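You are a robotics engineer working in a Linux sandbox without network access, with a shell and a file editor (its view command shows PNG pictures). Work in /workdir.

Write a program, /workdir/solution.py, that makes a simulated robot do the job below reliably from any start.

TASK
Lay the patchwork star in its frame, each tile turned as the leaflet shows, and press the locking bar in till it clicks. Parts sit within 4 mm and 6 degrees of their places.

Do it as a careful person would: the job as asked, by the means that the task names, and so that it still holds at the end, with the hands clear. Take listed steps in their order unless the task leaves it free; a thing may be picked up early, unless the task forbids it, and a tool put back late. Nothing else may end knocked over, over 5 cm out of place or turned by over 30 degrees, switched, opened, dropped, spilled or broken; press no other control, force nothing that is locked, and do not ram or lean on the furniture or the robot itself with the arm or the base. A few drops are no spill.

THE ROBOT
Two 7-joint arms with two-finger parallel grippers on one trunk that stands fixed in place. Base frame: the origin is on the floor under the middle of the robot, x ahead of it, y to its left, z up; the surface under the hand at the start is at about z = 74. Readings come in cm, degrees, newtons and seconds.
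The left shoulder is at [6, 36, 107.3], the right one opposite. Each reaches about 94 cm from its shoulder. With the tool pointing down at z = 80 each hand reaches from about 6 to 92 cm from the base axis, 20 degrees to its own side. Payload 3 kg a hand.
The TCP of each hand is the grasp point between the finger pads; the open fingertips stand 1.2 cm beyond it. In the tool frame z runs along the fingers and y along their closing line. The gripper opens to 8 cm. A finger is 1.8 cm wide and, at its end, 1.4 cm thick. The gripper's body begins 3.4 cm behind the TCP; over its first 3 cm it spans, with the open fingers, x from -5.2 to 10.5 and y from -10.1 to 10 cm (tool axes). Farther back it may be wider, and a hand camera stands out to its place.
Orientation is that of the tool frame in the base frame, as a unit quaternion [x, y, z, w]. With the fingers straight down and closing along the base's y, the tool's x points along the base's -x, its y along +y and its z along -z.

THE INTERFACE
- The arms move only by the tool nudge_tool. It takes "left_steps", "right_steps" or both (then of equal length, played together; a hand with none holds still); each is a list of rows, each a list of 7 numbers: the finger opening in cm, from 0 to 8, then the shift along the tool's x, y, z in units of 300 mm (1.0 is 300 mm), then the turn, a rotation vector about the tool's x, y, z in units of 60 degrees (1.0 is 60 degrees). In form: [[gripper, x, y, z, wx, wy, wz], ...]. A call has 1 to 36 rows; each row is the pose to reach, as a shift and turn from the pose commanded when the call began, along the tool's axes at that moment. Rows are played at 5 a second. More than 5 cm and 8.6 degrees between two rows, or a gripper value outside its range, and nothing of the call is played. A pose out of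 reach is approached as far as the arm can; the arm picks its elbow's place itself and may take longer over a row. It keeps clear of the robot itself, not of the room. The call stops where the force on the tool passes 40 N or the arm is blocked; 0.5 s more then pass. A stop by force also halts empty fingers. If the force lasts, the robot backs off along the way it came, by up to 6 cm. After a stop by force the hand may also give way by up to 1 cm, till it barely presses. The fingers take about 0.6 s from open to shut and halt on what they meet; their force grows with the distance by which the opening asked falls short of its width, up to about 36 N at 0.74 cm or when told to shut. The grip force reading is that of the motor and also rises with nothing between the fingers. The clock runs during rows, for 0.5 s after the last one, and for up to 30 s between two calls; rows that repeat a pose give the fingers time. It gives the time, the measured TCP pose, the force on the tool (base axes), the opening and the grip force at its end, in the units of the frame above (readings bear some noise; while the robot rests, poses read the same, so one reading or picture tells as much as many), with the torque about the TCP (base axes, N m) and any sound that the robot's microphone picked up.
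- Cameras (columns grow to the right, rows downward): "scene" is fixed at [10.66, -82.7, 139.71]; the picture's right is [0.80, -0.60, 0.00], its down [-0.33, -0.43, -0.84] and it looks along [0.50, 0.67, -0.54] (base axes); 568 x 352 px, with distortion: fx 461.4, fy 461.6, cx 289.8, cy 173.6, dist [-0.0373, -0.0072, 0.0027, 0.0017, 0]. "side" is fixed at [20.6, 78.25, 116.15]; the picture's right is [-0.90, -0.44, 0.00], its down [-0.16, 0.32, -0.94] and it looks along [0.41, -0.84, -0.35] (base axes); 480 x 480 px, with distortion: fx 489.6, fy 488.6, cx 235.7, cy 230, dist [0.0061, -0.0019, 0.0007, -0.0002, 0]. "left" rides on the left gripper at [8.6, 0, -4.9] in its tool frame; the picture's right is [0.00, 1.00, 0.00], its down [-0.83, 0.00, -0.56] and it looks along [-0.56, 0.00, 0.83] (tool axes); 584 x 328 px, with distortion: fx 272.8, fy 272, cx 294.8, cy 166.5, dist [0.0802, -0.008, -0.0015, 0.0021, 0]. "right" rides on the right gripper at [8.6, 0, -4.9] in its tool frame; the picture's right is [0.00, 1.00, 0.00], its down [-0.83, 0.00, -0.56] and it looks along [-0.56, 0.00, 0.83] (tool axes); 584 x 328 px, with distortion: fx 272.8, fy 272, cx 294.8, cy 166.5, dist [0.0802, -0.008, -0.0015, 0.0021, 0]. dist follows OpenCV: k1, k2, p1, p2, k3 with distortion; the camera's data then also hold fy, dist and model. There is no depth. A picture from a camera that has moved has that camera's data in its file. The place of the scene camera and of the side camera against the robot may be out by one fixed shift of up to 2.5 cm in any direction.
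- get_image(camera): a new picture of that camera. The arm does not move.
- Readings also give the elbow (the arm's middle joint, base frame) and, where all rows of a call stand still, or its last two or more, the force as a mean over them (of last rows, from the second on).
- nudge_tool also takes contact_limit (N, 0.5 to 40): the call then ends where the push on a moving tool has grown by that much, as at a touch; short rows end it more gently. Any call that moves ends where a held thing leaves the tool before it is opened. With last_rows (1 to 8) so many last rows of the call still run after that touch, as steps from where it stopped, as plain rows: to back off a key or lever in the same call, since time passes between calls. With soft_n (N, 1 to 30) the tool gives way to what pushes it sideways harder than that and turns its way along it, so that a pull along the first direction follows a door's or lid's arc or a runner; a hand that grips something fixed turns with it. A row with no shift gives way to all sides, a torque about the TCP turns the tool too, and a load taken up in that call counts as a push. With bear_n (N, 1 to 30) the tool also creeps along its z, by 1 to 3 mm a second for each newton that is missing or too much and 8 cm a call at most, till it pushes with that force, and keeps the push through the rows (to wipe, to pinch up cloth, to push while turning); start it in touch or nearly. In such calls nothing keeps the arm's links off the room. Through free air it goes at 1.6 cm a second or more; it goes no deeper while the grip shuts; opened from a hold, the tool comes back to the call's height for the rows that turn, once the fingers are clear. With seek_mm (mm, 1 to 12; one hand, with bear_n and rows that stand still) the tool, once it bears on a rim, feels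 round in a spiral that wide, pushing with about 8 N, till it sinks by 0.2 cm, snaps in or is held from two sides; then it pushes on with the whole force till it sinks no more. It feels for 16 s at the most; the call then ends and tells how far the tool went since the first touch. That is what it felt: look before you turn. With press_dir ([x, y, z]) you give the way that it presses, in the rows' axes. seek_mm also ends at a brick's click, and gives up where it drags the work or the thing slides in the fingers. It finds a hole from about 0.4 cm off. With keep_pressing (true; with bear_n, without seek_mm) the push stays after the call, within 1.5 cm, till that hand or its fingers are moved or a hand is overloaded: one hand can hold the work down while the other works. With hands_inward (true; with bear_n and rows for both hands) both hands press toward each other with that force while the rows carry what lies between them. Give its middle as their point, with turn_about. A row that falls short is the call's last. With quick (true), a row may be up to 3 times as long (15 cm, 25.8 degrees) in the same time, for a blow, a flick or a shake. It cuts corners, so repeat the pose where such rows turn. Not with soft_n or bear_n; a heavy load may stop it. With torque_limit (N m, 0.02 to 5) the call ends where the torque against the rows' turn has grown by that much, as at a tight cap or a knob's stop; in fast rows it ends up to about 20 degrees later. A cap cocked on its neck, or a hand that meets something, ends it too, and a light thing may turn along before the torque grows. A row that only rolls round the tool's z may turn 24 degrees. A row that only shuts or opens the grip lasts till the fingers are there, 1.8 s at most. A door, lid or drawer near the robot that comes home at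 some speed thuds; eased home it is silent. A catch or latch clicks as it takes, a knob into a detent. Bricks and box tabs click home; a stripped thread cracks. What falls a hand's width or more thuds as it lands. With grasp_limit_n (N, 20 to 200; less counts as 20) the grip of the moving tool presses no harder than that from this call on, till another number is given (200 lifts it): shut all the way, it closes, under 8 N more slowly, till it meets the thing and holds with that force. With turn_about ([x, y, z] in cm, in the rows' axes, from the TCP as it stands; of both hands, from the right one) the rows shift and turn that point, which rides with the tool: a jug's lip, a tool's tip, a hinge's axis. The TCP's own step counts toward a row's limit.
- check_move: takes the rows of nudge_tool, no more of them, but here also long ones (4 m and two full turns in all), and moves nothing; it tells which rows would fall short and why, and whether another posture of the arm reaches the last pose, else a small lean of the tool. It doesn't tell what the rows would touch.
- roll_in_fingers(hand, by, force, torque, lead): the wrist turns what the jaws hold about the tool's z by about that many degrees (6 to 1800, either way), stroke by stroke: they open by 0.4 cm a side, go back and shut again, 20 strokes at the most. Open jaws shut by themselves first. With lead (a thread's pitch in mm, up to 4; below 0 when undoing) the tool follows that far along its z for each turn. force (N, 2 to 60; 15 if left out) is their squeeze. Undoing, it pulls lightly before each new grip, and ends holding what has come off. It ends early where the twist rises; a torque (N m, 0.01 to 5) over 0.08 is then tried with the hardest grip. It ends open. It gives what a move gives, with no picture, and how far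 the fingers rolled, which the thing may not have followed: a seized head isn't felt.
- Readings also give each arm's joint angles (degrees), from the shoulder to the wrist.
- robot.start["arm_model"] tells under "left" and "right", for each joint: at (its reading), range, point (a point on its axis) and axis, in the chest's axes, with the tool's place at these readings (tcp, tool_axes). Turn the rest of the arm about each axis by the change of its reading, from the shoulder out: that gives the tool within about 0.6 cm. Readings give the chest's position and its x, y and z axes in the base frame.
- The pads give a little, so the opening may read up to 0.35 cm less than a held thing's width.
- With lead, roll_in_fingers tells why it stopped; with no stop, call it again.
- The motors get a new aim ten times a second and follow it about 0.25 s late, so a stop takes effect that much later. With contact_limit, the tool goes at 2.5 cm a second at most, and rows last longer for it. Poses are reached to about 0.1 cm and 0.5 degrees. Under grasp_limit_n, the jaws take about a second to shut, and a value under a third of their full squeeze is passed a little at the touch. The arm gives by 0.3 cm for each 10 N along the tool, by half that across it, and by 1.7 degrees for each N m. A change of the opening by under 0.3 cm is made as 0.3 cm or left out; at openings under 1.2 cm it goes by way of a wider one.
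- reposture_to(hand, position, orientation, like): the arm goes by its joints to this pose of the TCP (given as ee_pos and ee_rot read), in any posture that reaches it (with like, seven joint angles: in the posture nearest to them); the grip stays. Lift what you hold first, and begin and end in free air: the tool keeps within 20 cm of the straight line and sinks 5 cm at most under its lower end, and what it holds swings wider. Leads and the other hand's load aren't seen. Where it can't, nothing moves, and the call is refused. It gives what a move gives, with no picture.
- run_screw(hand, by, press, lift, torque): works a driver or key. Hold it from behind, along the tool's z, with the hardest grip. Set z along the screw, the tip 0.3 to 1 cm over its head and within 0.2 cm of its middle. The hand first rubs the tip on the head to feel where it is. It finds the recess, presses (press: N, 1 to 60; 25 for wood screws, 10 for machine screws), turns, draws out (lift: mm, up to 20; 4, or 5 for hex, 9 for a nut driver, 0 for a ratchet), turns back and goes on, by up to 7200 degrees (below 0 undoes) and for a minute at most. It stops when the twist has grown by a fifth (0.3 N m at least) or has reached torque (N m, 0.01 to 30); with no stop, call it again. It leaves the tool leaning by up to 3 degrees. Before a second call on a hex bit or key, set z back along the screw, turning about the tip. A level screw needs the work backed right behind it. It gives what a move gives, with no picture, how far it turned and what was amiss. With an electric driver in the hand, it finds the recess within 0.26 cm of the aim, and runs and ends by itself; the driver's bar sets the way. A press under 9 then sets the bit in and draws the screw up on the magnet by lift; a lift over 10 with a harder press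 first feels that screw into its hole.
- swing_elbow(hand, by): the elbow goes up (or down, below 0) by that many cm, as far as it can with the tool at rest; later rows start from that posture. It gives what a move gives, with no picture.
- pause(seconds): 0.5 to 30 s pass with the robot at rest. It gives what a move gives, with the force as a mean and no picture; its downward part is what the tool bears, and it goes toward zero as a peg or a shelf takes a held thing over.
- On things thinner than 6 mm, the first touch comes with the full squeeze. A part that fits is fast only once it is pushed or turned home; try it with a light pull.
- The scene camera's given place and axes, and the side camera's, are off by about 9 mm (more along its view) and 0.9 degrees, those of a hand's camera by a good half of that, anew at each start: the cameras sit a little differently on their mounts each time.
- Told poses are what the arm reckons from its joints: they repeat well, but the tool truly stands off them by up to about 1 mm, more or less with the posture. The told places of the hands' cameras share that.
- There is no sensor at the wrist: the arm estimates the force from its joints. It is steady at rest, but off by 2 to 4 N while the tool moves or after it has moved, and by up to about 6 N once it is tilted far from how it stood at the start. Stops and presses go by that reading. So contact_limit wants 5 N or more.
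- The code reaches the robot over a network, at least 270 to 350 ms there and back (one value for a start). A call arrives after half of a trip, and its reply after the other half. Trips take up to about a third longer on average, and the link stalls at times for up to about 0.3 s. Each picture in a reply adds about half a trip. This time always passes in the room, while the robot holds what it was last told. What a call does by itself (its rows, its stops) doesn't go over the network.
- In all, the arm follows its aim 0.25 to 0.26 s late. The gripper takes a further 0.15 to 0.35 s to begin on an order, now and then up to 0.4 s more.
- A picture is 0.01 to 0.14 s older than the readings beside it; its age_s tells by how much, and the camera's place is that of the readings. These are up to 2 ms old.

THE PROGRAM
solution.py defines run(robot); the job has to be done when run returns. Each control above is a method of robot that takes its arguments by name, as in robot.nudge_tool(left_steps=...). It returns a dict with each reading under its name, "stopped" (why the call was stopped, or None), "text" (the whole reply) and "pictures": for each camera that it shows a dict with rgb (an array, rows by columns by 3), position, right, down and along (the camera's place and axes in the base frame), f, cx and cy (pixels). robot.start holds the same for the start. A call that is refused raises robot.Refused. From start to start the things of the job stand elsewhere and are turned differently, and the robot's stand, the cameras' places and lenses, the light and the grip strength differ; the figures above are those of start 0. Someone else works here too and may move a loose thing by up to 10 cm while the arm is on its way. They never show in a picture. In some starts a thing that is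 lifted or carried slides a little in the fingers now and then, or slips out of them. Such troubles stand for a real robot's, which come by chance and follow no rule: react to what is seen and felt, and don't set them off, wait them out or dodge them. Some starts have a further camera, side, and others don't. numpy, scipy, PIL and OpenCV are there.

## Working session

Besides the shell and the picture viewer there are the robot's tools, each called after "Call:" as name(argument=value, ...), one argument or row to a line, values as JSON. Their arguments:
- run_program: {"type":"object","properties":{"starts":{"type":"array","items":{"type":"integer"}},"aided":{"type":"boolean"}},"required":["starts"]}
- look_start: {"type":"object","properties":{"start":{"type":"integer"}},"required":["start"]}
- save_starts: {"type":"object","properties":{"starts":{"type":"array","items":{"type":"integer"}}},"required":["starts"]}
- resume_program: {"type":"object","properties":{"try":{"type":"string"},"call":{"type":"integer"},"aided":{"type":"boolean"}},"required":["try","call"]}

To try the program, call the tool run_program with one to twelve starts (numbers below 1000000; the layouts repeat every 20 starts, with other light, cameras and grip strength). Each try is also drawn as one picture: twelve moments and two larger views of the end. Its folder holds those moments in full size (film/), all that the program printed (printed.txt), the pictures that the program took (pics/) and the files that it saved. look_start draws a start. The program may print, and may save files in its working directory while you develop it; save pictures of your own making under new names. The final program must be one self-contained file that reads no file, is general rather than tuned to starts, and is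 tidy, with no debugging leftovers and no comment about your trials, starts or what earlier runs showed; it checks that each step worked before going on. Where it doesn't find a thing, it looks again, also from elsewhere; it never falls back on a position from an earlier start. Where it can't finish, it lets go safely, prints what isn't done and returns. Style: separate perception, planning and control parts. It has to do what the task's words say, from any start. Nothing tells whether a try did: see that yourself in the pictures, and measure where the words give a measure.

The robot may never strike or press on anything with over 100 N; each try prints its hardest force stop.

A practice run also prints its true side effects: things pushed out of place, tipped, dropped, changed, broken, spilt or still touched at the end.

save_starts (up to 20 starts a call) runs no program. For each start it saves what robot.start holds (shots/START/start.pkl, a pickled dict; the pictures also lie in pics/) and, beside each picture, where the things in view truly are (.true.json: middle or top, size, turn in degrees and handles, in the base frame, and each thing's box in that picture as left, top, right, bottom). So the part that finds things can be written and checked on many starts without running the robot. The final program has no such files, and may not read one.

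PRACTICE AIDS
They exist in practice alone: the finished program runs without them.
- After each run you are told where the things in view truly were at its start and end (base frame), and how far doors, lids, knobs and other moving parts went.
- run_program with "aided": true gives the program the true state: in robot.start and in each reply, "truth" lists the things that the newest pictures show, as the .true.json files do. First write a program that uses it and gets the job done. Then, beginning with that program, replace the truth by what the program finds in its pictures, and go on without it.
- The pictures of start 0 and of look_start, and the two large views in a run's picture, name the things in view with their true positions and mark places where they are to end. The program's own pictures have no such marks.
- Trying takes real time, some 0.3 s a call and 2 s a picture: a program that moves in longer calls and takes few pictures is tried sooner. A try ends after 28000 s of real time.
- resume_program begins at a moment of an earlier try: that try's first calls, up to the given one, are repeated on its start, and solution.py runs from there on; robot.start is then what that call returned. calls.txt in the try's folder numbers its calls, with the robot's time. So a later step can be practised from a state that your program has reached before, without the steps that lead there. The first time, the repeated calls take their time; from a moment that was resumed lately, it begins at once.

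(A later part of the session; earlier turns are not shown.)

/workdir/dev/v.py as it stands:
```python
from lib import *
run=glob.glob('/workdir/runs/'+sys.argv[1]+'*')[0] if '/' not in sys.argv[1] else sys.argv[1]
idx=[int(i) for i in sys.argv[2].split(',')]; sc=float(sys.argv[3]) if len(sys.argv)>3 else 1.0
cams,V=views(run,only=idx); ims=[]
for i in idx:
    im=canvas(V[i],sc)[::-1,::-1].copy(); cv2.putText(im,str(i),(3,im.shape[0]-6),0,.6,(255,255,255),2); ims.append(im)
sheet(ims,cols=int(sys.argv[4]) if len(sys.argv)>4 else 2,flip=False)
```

```bash
cd /workdir; cat dev/debug.py dev/tail.py; cat dev/src/72_workplace.py dev/src/70_arm.py dev/src/90_run.py
```

```text
# ---- dev only: logging
import pickle as _pk, time as _tm
_LOG=open('log.txt','w'); _PICS=open('pics.pk','wb'); _N=[0,0]
np.set_printoptions(precision=2,suppress=True,linewidth=220)
def log(*a): _LOG.write(' '.join(map(str,a))+'\n'); _LOG.flush()
def ps(p): return 'None' if p is None else '(%.2f %.2f %.2f y%.1f t%.1f)'%(*p[:3,3],yaw_of(p),tilt_of(p))
def ts(p): return '(%.2f %.2f %.2f y%.0f t%.0f)'%(*p[:3,3],yaw_of(p@turn(Y,180)),180-tilt_of(p))
class _Spy:
    def __init__(s,r): s.r=r; s.start=r.start; s.Refused=r.Refused
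    def __getattr__(s,k):
        f=getattr(s.r,k)
        def g(**kw):
            _N[1]+=1; o=f(**kw)
            if k=='check_move' and any('short' in x for x in o): log('  #%d check'%_N[1],o['text'][:400].replace('\n',' | '))
            return o
        return g
_look=Arm.look
def _look2(self):
    picture=self.robot.get_image(camera=self.side)['pictures'][self.side]
    _pk.dump((self.side,picture,self.gap,self.camera.correction),_PICS); _PICS.flush()
    log('  #%d pic %d'%(_N[1],_N[0]),self.side); _N[0]+=1
    return View(picture,self.camera,self.gap)
Arm.look=_look2
_follow=Arm.follow
def _follow2(self,waypoints,*a,**k):
    goal=waypoints[-1]; r=_follow(self,waypoints,*a,**k); R=self.readings; m=self.measured
    log('  #%d %.0fs'%(_N[1],R['clock']),self.side[0],ts(goal),'e',m[:3,3]-goal[:3,3],'%.1f'%separation(m,goal)[1],'F',self.force,'gap %.2f/%.1f'%(self.gap,self.opening),'q7 %.0f/%.0f'%(R[self.side+'_joint angles'][6],self.reach.posture(m)[1]),(R['stopped'] or '')[:110],R.get('heard',''))
    return r
Arm.follow=_follow2
def _wrap(owner,name,before=None,after=None):
    f=getattr(owner,name) if owner else globals()[name]
    def g(*a,**k):
        if before: log(name,before(*a,**k))
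        r=f(*a,**k)
        if after: log(name,'->',after(r,*a,**k))
        return r
    setattr(owner,name,g) if owner else globals().__setitem__(name,g)
def _dump(sc): return 'tz %.2f frame %s leaflet %s bar %s\n'%(sc.table_z,ps(sc.frame),ps(sc.leaflet),ps(sc.bar and sc.bar.pose))+' '.join(t.kind[:3]+ps(t.pose) for t in sc.loose)
def _held(p): return 'None' if p is None else '%s z-axis %s x-axis %s'%(p[:3,3],p[:3,2],p[:3,0])
_wrap(Workplace,'survey',after=lambda r,s:_dump(s.scene))
_wrap(Workplace,'search',after=lambda r,s,*a,**k:_dump(s.scene))
_wrap(Workplace,'travel',after=None)
_wrap(TileLayer,'bring_tile',before=lambda s,c:'======== %s'%c)
_wrap(Workplace,'approach',after=lambda p,*a:'%s %s %s cost %.1f open %.1f grip %s'%(p.side,getattr(p.thing,'kind','bar'),ps(p.thing.pose),p.cost,p.opening,p.grip[:3,3]))
_wrap(Scene,'find_bar',after=lambda r,s,*a:'%s %s'%(r,s.bar and _held(s.bar.pose)))
_wrap(TileLayer,'set_aside',before=lambda *a:'')
_wrap(Scene,'update_tiles',after=lambda r,s,v,c,rad:' '.join(t.kind[:3]+ps(t.pose) for t in s.loose if np.linalg.norm((t.pose[:3,3]-c)[:2])<rad+4))
_wrap(None,'measure_held',after=lambda r,v,k,e:_held(r)+' was '+_held(e))
_wrap(Scene,'track_frame',after=lambda r,s,*v:'%s %s'%(r,ps(s.frame)))
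_wrap(Scene,'measure_laid',after=lambda r,s,v,c,e:'None' if r is None else 'off %s %.1f'%((r-c.pose())[:2,3],wrap(yaw_of(r)-c.yaw)))
_print=print
def print(*a): log('PRINT',*a); _print(*a)
def _b(b): return None if b is None else (b.pose,b.half)
def _state(place,**more):
    sc=place.scene
    return dict(tz=sc.table_z,frame=sc.frame,leaflet=sc.leaflet,mat=_b(sc.mat),tray=_b(sc.tray),bar=sc.bar and sc.bar.pose,rests=[_b(r) for r in sc.rests],
        loose=[(t.kind,t.pose) for t in sc.loose],laid=[(CELLS.index(c),p) for c,p in sc.laid.items()],
        arms={k:(a.aim,a.opening,a.camera.correction,a.camera.greys) for k,a in place.arms.items()},**more)
_ST=open('states.pk','wb')
def _save(place,what,**more):
    _pk.dump((_N[1],what,_state(place,**more)),_ST); _ST.flush(); return 'STATE #%d'%_N[1]
def _restore(robot,S):
    place=Workplace(robot); sc=place.scene; B=lambda b:b and Box(*b)
    sc.table_z,sc.frame,sc.leaflet,sc.mat,sc.tray=S['tz'],S['frame'],S['leaflet'],B(S['mat']),B(S['tray'])
    sc.bar=None if S['bar'] is None else Bar(S['bar']); sc.rests=[B(r) for r in S['rests']]
    sc.loose=[Tile(*t) for t in S['loose']]; sc.laid={CELLS[i]:p for i,p in S['laid']}
    for k,a in place.arms.items(): a.aim,a.opening,a.camera.correction,a.camera.greys=S['arms'][k]
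    return place
_wrap(TileLayer,'work_at',before=lambda s,c:_save(s.place,'fill',cell=CELLS.index(c)))
_wrap(BarFitter,'lock',before=lambda s:_save(s.place,'lock'))
_wrap(BarFitter,'fit',before=lambda s,a,h:_save(s.place,'fit',side=a.side,held=h)+' '+_held(h))
_wrap(BarFitter,'press',before=lambda s:_save(s.place,'press'))
_wrap(BarFitter,'find',after=lambda r,s:'pegs %s %s'%tuple(peg_offsets(s.scene)))
_wrap(BarFitter,'insert',before=lambda s,a,h,d,w:ts(d),after=lambda r,*a:r)
_wrap(BarFitter,'put_down',before=lambda *a:'')
_wrap(Workplace,'drag',before=lambda *a:'')
_wrap(None,'measure_held_bar',after=lambda r,v,e:_held(r))
_wrap(None,'fit_presented_bar',after=lambda r,v,e,b:'%d %.2f %s %s'%(r.hits(),r.support(),(inverse(e)@r.pose)[:3,3],turn_between(e,r.pose)))
_wrap(BarFitter,'rub',before=lambda s,a:a)
_wrap(TileLayer,'review',after=lambda r,s:[str(c) for c in r])
def print(*a):
    import traceback
    log('PRINT',*a); _print(*a)
    if 'broken off' in str(a[0]): log(traceback.format_exc())
_wrap(Workplace,'find_frame',after=lambda r,s,*a:'%s %s'%(r,ps(s.scene.frame)))
_run=run
def run(robot):
    try: _run(_Spy(robot))
    except Exception:
        import traceback; log(traceback.format_exc()); _print('EXC',traceback.format_exc()[-300:])
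# =============================================================================
# Control: moving about and looking round
# =============================================================================
SURVEY_HEIGHT = 30.0   # over the table; the fingers then pass above everything on it
SURVEY_STOPS = ((46, 12), (70, 16), (70, 42), (52, 40))
SEARCH_SHIFTS = ((0, 0), (-6, 7), (5, -7))
PARKING = (45, 45)
TOUCH = 10.0           # N; a move that isn't meant to meet anything ends at this push
DRAG_FORCE = 5.0
CARRYING_PACE = 2.5
CALIBRATION_VIEWS = ((0, -20, 22), (90, 12, 19), (0, 12, 19), (-90, 15, 19), (-170, 20, 21))


class Setback(Exception):
    """A step didn't work; the hand is empty and the step can be planned anew."""


class Lost(Setback):
    """A thing is not at hand, and the whole table has to be searched."""


class Tries:
    """The grips that were tried, so that others come first while the thing still lies there."""

    def __init__(self):
        self.tried = []

    def add(self, pick):
        self.tried.append((pick.side, pick.thing.pose, pick.grip))

    def count(self, pick):
        return sum(side == pick.side and is_near(p, pick.thing.pose, 1.5, 10.0) and is_near(grip, pick.grip, 0.1, 5.0)
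                   for side, p, grip in self.tried)


class Workplace:
    """Both arms and what they know of the scene."""

    def __init__(self, robot):
        self.arms = {side: Arm(robot, side) for side in OUTWARD}
        self.reaches = {side: arm.reach for side, arm in self.arms.items()}
        self.scene = Scene()
        self.tries = Tries()
        self.dragged_from = []
        self.searches = 0

    def overhead(self, side, place, lean=0.0):
        return tool_down((place[0], OUTWARD[side] * place[1], self.scene.table_z + SURVEY_HEIGHT), 0, lean)

    def is_parked(self, side):
        return separation(self.arms[side].aim, self.overhead(side, PARKING))[0] < 2.0

    def travel(self, arm, goal, opening=None, load=(), room=None, pace=ROW_LENGTH):
        """Take the hand, and the boxes that it carries, through free air; tells whether it got there."""
        hand = Solids(hand_boxes(max(arm.opening, opening or 0.0)) + list(load))
        path = find_route(arm.reach, hand, room or self.scene.room(), arm.aim, goal)
        return path is not None and arm.can_follow(path) and arm.fly(path, pace, opening)

    def park(self, side, room=None):
        arm, goal = self.arms[side], self.overhead(side, PARKING)
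        if self.is_parked(side) or self.travel(arm, goal, WIDE_OPEN, room=room):
            return
        arm.fly([shift(x=-3.0, y=3.0 * OUTWARD[side], z=8.0) @ arm.aim], pace=2.0)
        if not self.travel(arm, goal, WIDE_OPEN, room=room):
            arm.reposture(goal)

    @staticmethod
    def other(side):
        return "right" if side == "left" else "left"

    def use(self, side):
        """The arm of one side, with the other one out of its way."""
        self.park(self.other(side))
        return self.arms[side]

    def use_nearer(self, point):
        return self.use(min(self.arms, key=lambda side: np.linalg.norm(point - self.reaches[side].shoulder)))

    def withdraw(self):
        """Set down whatever a hand still holds, and take both hands away."""
        for side, arm in self.arms.items():
            if arm.gap > arm.opening + 0.3:
                arm.follow([shift(z=self.scene.table_z - arm.aim[2, 3]) @ arm.aim], pace=0.5, contact_limit=TOUCH)
                arm.set_jaws(min(arm.gap + 1.0, WIDE_OPEN))
                arm.rise(4.0)
            self.park(side)

    def approach(self, picks):
        """Bring a hand to hover over the first of the picks that it gets to."""
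        for pick in picks[:8]:
            self.tries.add(pick)
            if self.travel(self.use(pick.side), pick.hover, pick.opening):
                return pick
        raise Setback("the hand didn't get there")

    def look_at(self, arm, target, distance, leans=(12, 0, -12, -25), yaws=None):
        """A view of a point, turning the hand as little as it can; None if there is no way to get one."""
        if yaws is None:
            now = yaw_of(arm.aim @ turn(Y, 180))
            yaws = [now + turned for turned in (0, 30, -30, 60, -60, 90, -90, 135, -135)]
        poses = viewing_poses(arm.reach, self.scene.room(), target, distance, yaws, leans)
        for goal in itertools.islice(poses, 3):
            if self.travel(arm, goal, WIDE_OPEN):
                return arm.look()
        return None

    def overview(self, aside=(0, 0)):
        """Pictures of the whole table from both hands."""
        views = []
        for side in sorted(self.arms, key=self.is_parked):
            arm = self.use(side)
            for stop in SURVEY_STOPS:
                if self.travel(arm, self.overhead(side, np.add(stop, aside), 15), WIDE_OPEN):
                    views.append(arm.look())
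        return views

    def calibration_views(self, side):
        """Close views, from all round, of the thickest group of tiles on this arm's side."""
        arm = self.use(side)
        places = np.array([tile.pose[:3, 3] for tile in self.scene.loose])
        if not len(places):
            return []
        comfortable = np.array([58.0, 22.0 * OUTWARD[side], 0.0])
        grid = [comfortable + (x, y, self.scene.tile_top_z) for x in range(-6, 13, 3) for y in range(-12, 13, 3)]
        target = max(grid, key=lambda spot: ramp(np.linalg.norm(places - spot, axis=1), 14, 8).sum()
                     - 0.08 * np.linalg.norm((spot - comfortable)[:2]))
        views = [self.look_at(arm, target, distance, (lean, lean - 15, lean - 30),
                              [arm.reach.heading(target) + OUTWARD[side] * roll])
                 for roll, lean, distance in CALIBRATION_VIEWS]
        return [view for view in views if view is not None]

    def survey(self):
        """Find everything, and calibrate the hands' cameras on the tiles."""
        scene, views = self.scene, []
        for aside in SEARCH_SHIFTS:
            views += self.overview(aside)
            if scene.find_fixtures(views):
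                break
        if scene.frame is None:
            raise Setback("the frame was not found")
        scene.find_tiles(views, [])
        close = [view for side in sorted(self.arms, key=self.is_parked) for view in self.calibration_views(side)]
        scene.find_tiles(views + close, [arm.camera for arm in self.arms.values()])
        confirmed = scene.find_fixtures(views) and scene.track_frame(views + close)
        scene.find_bar(views)
        scene.find_rests(views)
        if not confirmed:
            self.search()

    def search(self):
        """Look over the whole table again, each time from other places."""
        scene, views = self.scene, self.overview(SEARCH_SHIFTS[self.searches % len(SEARCH_SHIFTS)])
        self.searches += 1
        scene.find_frame(views)
        scene.find_tiles(views, [])
        scene.find_bar(views)

    def find_frame(self, arm, load=()):
        """Look for the frame from high up, past what the hand carries; tells whether it was found."""
        middle, views = self.scene.frame[:3, 3], []
        for aside in (8.0, -8.0):
            if self.travel(arm, viewing_pose(middle + aside * Y, 38.0, 0, 5), load=load, pace=CARRYING_PACE):
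                views.append(arm.look())
                for box in load:
                    views[-1].hide(box.moved(views[-1].tool), 0.5)
        return self.scene.find_frame(views)

    def confirm_frame(self, arm, views):
        if not self.scene.track_frame(views):
            self.find_frame(arm)

    def drag(self, things):
        """Draw one of some things that can't be gripped into the open, with shut fingers on its top."""
        for drag in itertools.islice(plan_drags(self.scene, self.reaches, things, self.dragged_from), 6):
            arm = self.use(drag.side)
            if self.travel(arm, shift(z=2.5) @ drag.tool, 0.0):
                arm.follow([drag.tool], pace=0.4, contact_limit=TOUCH)
                arm.bear(DRAG_FORCE)
                arm.bear(DRAG_FORCE, drag.way, contact_limit=1.5 * TOUCH)
                arm.rise(3.0)
                self.dragged_from.append(drag.thing.pose)
                drag.thing.pose = shift(*drag.way) @ drag.thing.pose
                return drag.thing
        raise Lost("no way was found to get hold of it")


# =============================================================================
# Control: one arm
# =============================================================================
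MAX_ROWS = 36


class Arm:
    """Moves one hand along poses in the base frame and reads its senses."""

    def __init__(self, robot, side):
        self.robot, self.side = robot, side
        self.reach = Reach(robot.start, side)
        self.camera = Camera()
        self.readings = robot.start
        self.aim = self.measured
        self.opening = WIDE_OPEN
        self.sounds = []

    @property
    def measured(self):
        axes = Rotation.from_quat(self.readings[f"{self.side}_ee_rot"]).as_matrix()
        return pose(self.readings[f"{self.side}_ee_pos"], axes)

    @property
    def gap(self):
        return self.readings[f"{self.side}_finger_gap"]

    @property
    def force(self):
        return np.array(self.readings[f"{self.side}_ft_force"])

    def look(self):
        picture = self.robot.get_image(camera=self.side)["pictures"][self.side]
        return View(picture, self.camera, self.gap)

    def steps(self, poses):
        rows, last = [], np.zeros(3)
        for p in poses:
            turned = turn_between(self.aim, p)
            last = min((turned, turned - 360 * unit(turned)), key=lambda way: np.linalg.norm(way - last))
            rows.append([self.opening, *apply(inverse(self.aim), p[:3, 3]) / 30.0, *last / 60.0])
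        return {f"{self.side}_steps": np.array(rows).tolist()}

    def hindrance(self, path):
        """Ask the robot what would keep the arm from following a path; empty if nothing would."""
        picks = np.unique(np.linspace(0, len(path) - 1, MAX_ROWS).round().astype(int))
        try:
            reply = self.robot.check_move(**self.steps([path[i] for i in picks]))
        except self.robot.Refused as refusal:
            return repr(refusal)
        return "".join(str(why) for key, why in reply.items() if "would fall short" in key)

    def can_follow(self, path):
        return not self.hindrance(path)

    def follow(self, waypoints, pace=ROW_LENGTH, opening=None, rest=1, **options):
        """Move through the waypoints, `pace` cm a row; tells whether the hand went all the way."""
        if opening is not None:
            self.opening = float(opening)
        poses, last = [], self.aim
        for waypoint in waypoints:
            distance, angle = separation(last, waypoint)
            count = max(math.ceil(distance / pace), math.ceil(angle / ROW_TURN), 1)
            poses += [blend(last, waypoint, k / count) for k in range(1, count + 1)]
            last = waypoint
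        poses += [last] * rest
        while poses:
            turned = np.cumsum([separation(a, b)[1] for a, b in zip([self.aim] + poses, poses)])
            count = min(int((turned < 170).sum()), MAX_ROWS)
            part, poses = poses[:count], poses[count:]
            self.readings = self.robot.nudge_tool(**self.steps(part), **options)
            self.sounds.append(str(self.readings.get("heard", "")))
            if self.readings["stopped"]:
                self.aim = pose(self.measured[:3, 3], min(part, key=self.remoteness)[:3, :3])
                return False
            self.aim = part[-1]
        return True

    def remoteness(self, p):
        distance, angle = separation(p, self.measured)
        return distance + angle / 2

    def fly(self, waypoints, pace=ROW_LENGTH, opening=None):
        """Move through free air; there the readings tell where the hand's aim has drifted to."""
        whole = self.follow(waypoints, pace, opening)
        distance, angle = separation(self.aim, self.measured)
        self.aim = pose((self.measured if distance > 0.12 else self.aim)[:3, 3],
                        (self.measured if angle > 0.5 else self.aim)[:3, :3])
        return whole and distance < 1.0 and angle < 4.0

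    def bear(self, force, way=np.zeros(3), **options):
        """Bear down with a force, standing still or moving along a way; tells why the call ended."""
        down = self.aim[:3, :3].T @ -Z
        self.follow([shift(*way) @ self.aim], pace=0.3, rest=3, bear_n=force, press_dir=down.tolist(), **options)
        self.aim = pose(self.measured[:3, 3], self.aim[:3, :3])
        return self.readings["stopped"] or ""

    def rise(self, by, pace=1.0):
        self.fly([shift(z=by) @ self.aim], pace)

    def set_jaws(self, opening):
        self.follow([self.aim], opening=opening, rest=0)

    def reposture(self, goal):
        """Go to a pose by the joints, where the arm's posture allows no straight way."""
        try:
            self.readings = self.robot.reposture_to(
                hand=self.side, position=goal[:3, 3].tolist(),
                orientation=Rotation.from_matrix(goal[:3, :3]).as_quat().tolist(),
                like=list(self.robot.start[f"{self.side}_joint angles"]))
        except self.robot.Refused:
            return
        self.aim = self.measured


# =============================================================================
# The job
# =============================================================================
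def run(robot):
    place, locked = Workplace(robot), False
    try:
        place.survey()
        layer = TileLayer(place)
        if layer.lay_all():
            locked = BarFitter(place).lock()
            layer.review()
    except Exception as trouble:
        print(f"The work was broken off: {trouble!r}")
    place.withdraw()
    undone = [f"{cell} is not in its place" for cell in CELLS if cell not in place.scene.laid]
    undone += [] if locked else ["the locking bar has not clicked home"]
    print("Not done: " + "; ".join(undone) + "." if undone else "The star is laid and the bar has clicked home.")
```

```bash
cd /workdir; python3 dev/v.py runs/023_start63 85,86,87,90,101,102,105,106 1.3 2; sed -n '/STATE #425/,/STATE #528/p' runs/023_start63/log.txt | cut -c1-230 | head -120
```

```text
work_at STATE #425
bring_tile ======== the plain tile of row 4, place 1
  #427 713s r (81.73 -32.37 81.11 y3 t0) e [-0.05 -0.02 -0.06] 0.4 F [0.4 0.8 0.1] gap 5.68/5.7 q7 1/-0  
approach -> right plain (81.74 -32.37 75.86 y2.6 t0.0) cost 0.0 open 5.7 grip [0.   0.   0.75]
  #428 pic 84 right
update_tiles -> pla(81.77 -32.37 75.83 y2.4 t0.0)
  #429 714s r (81.77 -32.37 81.08 y2 t0) e [-0.01 -0.05 -0.03] 0.2 F [-0.3  0.  -0.2] gap 5.68/5.7 q7 1/-0  
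  #430 717s r (81.77 -32.37 76.58 y2 t0) e [-0.01 -0.03  0.  ] 0.2 F [-0.5  0.6 -0.7] gap 5.68/5.7 q7 1/-0  
  #431 719s r (81.77 -32.37 76.58 y2 t0) e [-0.01 -0.03  0.02] 0.2 F [-0.5  0.6 -0.7] gap 4.35/3.5 q7 1/-0  
  #432 721s r (81.77 -32.37 80.11 y2 t0) e [-0.02 -0.03 -0.03] 0.2 F [-0.5  1.2 -0.2] gap 4.35/3.5 q7 1/-0  
  #433 pic 85 right
measure_held -> [-0.    0.01  0.65] z-axis [-0. -0. -1.] x-axis [-1. -0.  0.] was [0.   0.   0.75] z-axis [-0. -0. -1.] x-axis [-1.  0.  0.]
  #435 725s r (58.70 7.25 80.04 y90 t0) e [ 0.11  0.02 -0.05] 0.3 F [0.8 1.4 0.3] gap 4.29/3.5 q7 -38/51  
  #436 pic 86 right
measure_held -> [0.04 0.01 1.67] z-axis [-0.02  0.01 -1.  ] x-axis [-1.   -0.01  0.02] was [-0.    0.01  0.65] z-axis [-0. -0. -1.] x-axis [-1. -0.  0.]
track_frame -> True (67.37 1.14 75.76 y0.1 t0.0)
  #437 728s r (58.72 7.26 81.05 y90 t1) e [ 0.09  0.04 -0.08] 0.3 F [ 1.3  0.7 -1.4] gap 4.29/3.5 q7 -39/51  
  #438 730s r (58.72 7.26 78.70 y90 t1) e [0.04 0.02 0.03] 0.3 F [-0.3  1.6  0. ] gap 4.29/3.5 q7 -39/51  
  #439 732s r (58.72 7.86 78.70 y90 t1) e [-0.02 -0.05 -0.  ] 0.3 F [ 0.6 -0.3 -0.5] gap 4.29/3.5 q7 -39/51  
  #440 733s r (58.72 7.86 78.35 y90 t1) e [ 0.02 -0.   -0.  ] 0.3 F [0.9 0.4 0.1] gap 4.29/3.5 q7 -39/51  
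  #441 734s r (58.72 7.86 78.35 y90 t1) e [ 0.03 -0.    0.01] 0.3 F [1.1 0.8 0.3] gap 4.99/5.0 q7 -39/51  
  #442 736s r (58.72 7.86 80.55 y90 t1) e [-0.01 -0.05  0.07] 0.3 F [ 0.5  0.5 -0.7] gap 4.99/5.0 q7 -39/51  
  #443 738s r (54.49 7.84 79.67 y90 t1) e [-0.01  0.01  0.01] 0.2 F [ 0.3  1.5 -0.8] gap 0.00/0.0 q7 -35/48  
  #444 740s r (54.49 7.84 77.67 y90 t1) e [-0.    0.01  0.06] 0.2 F [-0.3  0.4  0.7] gap 0.00/0.0 q7 -35/48  
  #445 742s r (57.19 7.85 77.67 y90 t1) e [-0.14 -0.04  0.1 ] 0.2 F [-3.4  0.  -0.3] gap 0.00/0.0 q7 -37/50  
  #446 744s r (56.79 7.85 80.67 y90 t1) e [ 0.01 -0.01  0.05] 0.2 F [ 0.9  0.  -0.7] gap 0.00/0.0 q7 -37/50  
  #448 746s r (60.79 10.09 86.27 y90 t12) e [ 0.03 -0.06 -0.02] 0.2 F [ 0.2  0.3 -0.5] gap 8.00/8.0 q7 -37/48  
  #449 pic 87 right
track_frame -> False (67.37 1.14 75.76 y0.1 t0.0)
  #451 752s r (59.66 9.14 104.66 y0 t5) e [-0.05 -0.02  0.07] 0.3 F [ 0.   1.2 -0.8] gap 8.00/8.0 q7 41/-40  
  #452 pic 88 right
  #454 756s r (59.66 -6.86 104.66 y0 t5) e [-0.02  0.03  0.02] 0.2 F [ 0.7  2.2 -1.1] gap 8.00/8.0 q7 28/-29  
  #455 pic 89 right
find_frame -> True (67.26 1.96 75.76 y1.6 t0.0)
measure_laid -> off [ 0.2 -0.6] -1.2
  #457 762s r (54.21 8.33 80.67 y92 t1) e [-0.01  0.    0.06] 0.3 F [-0.8  0.6 -0.6] gap 0.00/0.0 q7 -38/49  
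  #458 764s r (54.31 8.33 79.67 y92 t1) e [ 0.01 -0.07 -0.  ] 0.3 F [ 0.5 -0.3  0.5] gap 0.00/0.0 q7 -38/49  
  #459 765s r (54.31 8.33 77.67 y92 t1) e [ 0.   -0.02 -0.03] 0.3 F [-0.1  1.2  0. ] gap 0.00/0.0 q7 -38/49  
  #460 768s r (57.01 8.40 77.67 y92 t1) e [ 0.01 -0.04  0.06] 0.3 F [-1.3  0.8 -0.9] gap 0.00/0.0 q7 -40/51  
  #461 770s r (56.61 8.39 80.67 y92 t1) e [-0.03 -0.03  0.07] 0.1 F [0.5 0.7 0.6] gap 0.00/0.0 q7 -40/51  
  #463 772s r (60.45 10.73 86.27 y92 t12) e [ 0.03 -0.06  0.08] 0.4 F [-0.2  0.2 -0.4] gap 8.00/8.0 q7 -39/49  
  #464 pic 90 right
track_frame -> True (67.24 1.99 75.76 y1.5 t0.0)
measure_laid -> off [ 0.22 -0.65] -0.7
  #466 775s r (54.20 8.36 80.67 y92 t1) e [0.02 0.03 0.04] 0.1 F [-0.9  0.8 -1.3] gap 0.00/0.0 q7 -38/49  
  #467 776s r (54.45 8.37 79.67 y92 t1) e [ 0.01 -0.07  0.03] 0.1 F [-1.3  1.5 -0.3] gap 0.00/0.0 q7 -38/49  
  #468 778s r (54.45 8.37 77.67 y92 t1) e [-0.01 -0.07 -0.  ] 0.1 F [0.  0.5 0.1] gap 0.00/0.0 q7 -38/49  
  #469 781s r (57.15 8.44 77.67 y92 t1) e [-0.08 -0.01  0.06] 0.3 F [-3.3  0.8  0.8] gap 0.00/0.0 q7 -40/51  
  #470 782s r (56.75 8.43 80.67 y92 t1) e [-0.01 -0.02 -0.  ] 0.1 F [-1.   0.6 -1.1] gap 0.00/0.0 q7 -40/51  
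  #472 784s r (60.44 10.77 86.27 y92 t12) e [ 0.05 -0.07 -0.01] 0.2 F [ 0.   1.1 -0.3] gap 8.00/8.0 q7 -38/49  
  #473 pic 91 right
track_frame -> True (67.25 1.99 75.76 y1.5 t0.0)
measure_laid -> off [ 0.23 -0.68] -0.4
PRINT the plain tile of row 4, place 1: the tile was not seen in its cell
  #475 790s r (45.00 -45.00 103.96 y0 t0) e [-0.19 -0.05  0.11] 0.3 F [ 0.9  2.1 -0.9] gap 8.00/8.0 q7 -9/13  
  #477 794s l (62.73 8.53 86.27 y0 t12) e [-0.02  0.04 -0.04] 0.3 F [-0.8  0.8 -1.3] gap 8.00/8.0 q7 22/25  
  #478 pic 92 left
track_frame -> True (67.22 1.74 75.76 y1.6 t0.0)
measure_laid -> off [ 0.21 -0.67] -0.4
  #480 798s l (40.00 19.00 103.96 y0 t15) e [-0.02  0.05  0.  ] 0.3 F [ 0.5 -0.6 -1.4] gap 8.00/8.0 q7 20/27  
  #481 pic 93 left
  #483 801s l (64.00 23.00 103.96 y0 t15) e [ 0.02  0.02 -0.01] 0.4 F [-1.6 -0.4 -0.8] gap 8.00/8.0 q7 10/13  
  #484 pic 94 left
  #486 805s l (64.00 49.00 103.96 y0 t15) e [-0.02  0.06 -0.01] 0.3 F [1.4 0.3 0.3] gap 8.00/8.0 q7 -13/-13  
  #487 pic 95 left
  #489 808s l (46.00 47.00 103.96 y0 t15) e [-0.02  0.05 -0.01] 0.3 F [-0.3 -0.1  1.1] gap 8.00/8.0 q7 -10/-16  
  #490 pic 96 left
  #492 810s l (45.00 45.00 103.96 y0 t0) e [ 0.01 -0.06  0.05] 0.3 F [-1.4 -0.9 -0.7] gap 8.00/8.0 q7 -8/-13  
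  #494 813s r (40.00 -19.00 103.96 y0 t15) e [ 0.06  0.16 -0.05] 0.2 F [ 0.2  0.6 -1.3] gap 8.00/8.0 q7 18/-27  
  #495 pic 97 right
  #497 816s r (64.00 -23.00 103.96 y0 t15) e [ 0.05 -0.15 -0.06] 0.2 F [ 0.   0.8 -1.4] gap 8.00/8.0 q7 12/-13  
  #498 pic 98 right
  #500 820s r (64.00 -49.00 103.96 y0 t15) e [-0.07 -0.01  0.03] 0.3 F [ 1.5  1.  -1.4] gap 8.00/8.0 q7 -11/13  
  #501 pic 99 right
  #503 823s r (46.00 -47.00 103.96 y0 t15) e [-0.12  0.08  0.02] 0.3 F [ 0.5  1.5 -0.8] gap 8.00/8.0 q7 -11/15  
  #504 pic 100 right
find_bar -> True [ 69.39 -38.9   76.77] z-axis [0.   0.01 1.  ] x-axis [ 1. -0. -0.]
search -> tz 73.96 frame (67.23 1.90 75.76 y1.6 t0.0) leaflet (83.37 1.06 73.96 y-0.2 t0.0) bar (69.39 -38.90 76.77 y-0.0 t0.8)
pla(60.56 7.66 76.65 y1.3 t0.0) sta(78.57 -17.88 75.85 y-100.4 t0.0) pla(51.68 25.45 75.66 y82.8 t20.6) sta(83.78 27.11 75.58 y140.4 t14.1)
  #506 855s r (45.00 -45.00 103.96 y0 t0) e [0.05 0.02 0.11] 0.3 F [-0.6  0.7 -1.3] gap 8.00/8.0 q7 -11/13  
  #508 859s l (66.73 1.90 93.95 y0 t12) e [-0.11  0.05 -0.06] 0.2 F [-1.  -0.2 -2.6] gap 8.00/8.0 q7 28/29  
  #509 pic 101 left
update_tiles -> pla(60.56 7.63 76.65 y1.3 t0.0)
  #511 862s l (69.10 1.90 94.83 y0 t20) e [ 0.03  0.   -0.04] 0.1 F [-0.5 -1.8  0.3] gap 8.00/8.0 q7 27/28  
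  #512 pic 102 left
track_frame -> True (67.23 1.75 75.76 y1.5 t0.0)
  #514 864s l (67.38 -0.45 86.27 y0 t12) e [ 0.09  0.03 -0.02] 0.2 F [ 0.2 -0.3 -2.1] gap 8.00/8.0 q7 29/30  
  #515 pic 103 left
track_frame -> True (67.23 1.78 75.76 y1.5 t0.0)
measure_laid -> off [-0.86  0.03] -3.6
review -> ['the pinwheel tile of row 3, place 3']
  #517 867s l (66.73 1.78 93.95 y0 t12) e [ 0.06 -0.02  0.06] 0.2 F [-1.1 -1.1 -0.9] gap 8.00/8.0 q7 28/29  
  #518 pic 104 left
update_tiles -> sta(64.34 -4.90 76.65 y88.1 t0.0) pla(60.56 7.61 76.65 y1.2 t0.0) pin(64.21 -0.51 76.65 y-92.2 t0.0)
work_at STATE #518
bring_tile ======== the pinwheel tile of row 3, place 3
  #521 879s l (60.56 7.61 82.55 y-179 t0) e [0.11 0.04 0.01] 0.2 F [ 0.3 -1.3  0.2] gap 5.71/5.7 q7 -131/-151  
approach -> left plain (60.56 7.61 76.65 y1.2 t0.0) cost 11.6 open 5.7 grip [0.  0.  1.4]
  #522 pic 105 left
update_tiles -> pin(64.21 -0.51 76.65 y-92.2 t0.0) pla(60.48 7.63 76.64 y1.5 t0.0)
  #524 882s l (61.06 7.62 94.84 y-179 t12) e [0.09 0.03 0.02] 0.1 F [ 0.4 -1.8 -1.4] gap 8.00/8.0 q7 -130/-150  
  #525 pic 106 left
update_tiles -> sta(64.34 -4.89 76.64 y88.3 t0.0) pin(64.18 -0.49 76.64 y-91.9 t0.0) pla(60.53 7.64 76.64 y1.2 t0.0)
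PRINT the pinwheel tile of row 3, place 3: the tile was not where it had been seen
  #527 885s l (65.36 1.74 94.83 y-179 t20) e [ 0.04 -0.01 -0.04] 0.0 F [-0.9 -0.2  0.7] gap 8.00/8.0 q7 -119/-145  
  #528 pic 107 left
track_frame -> True (67.17 1.75 75.76 y1.5 t0.0)
review -> []
work_at STATE #528
```

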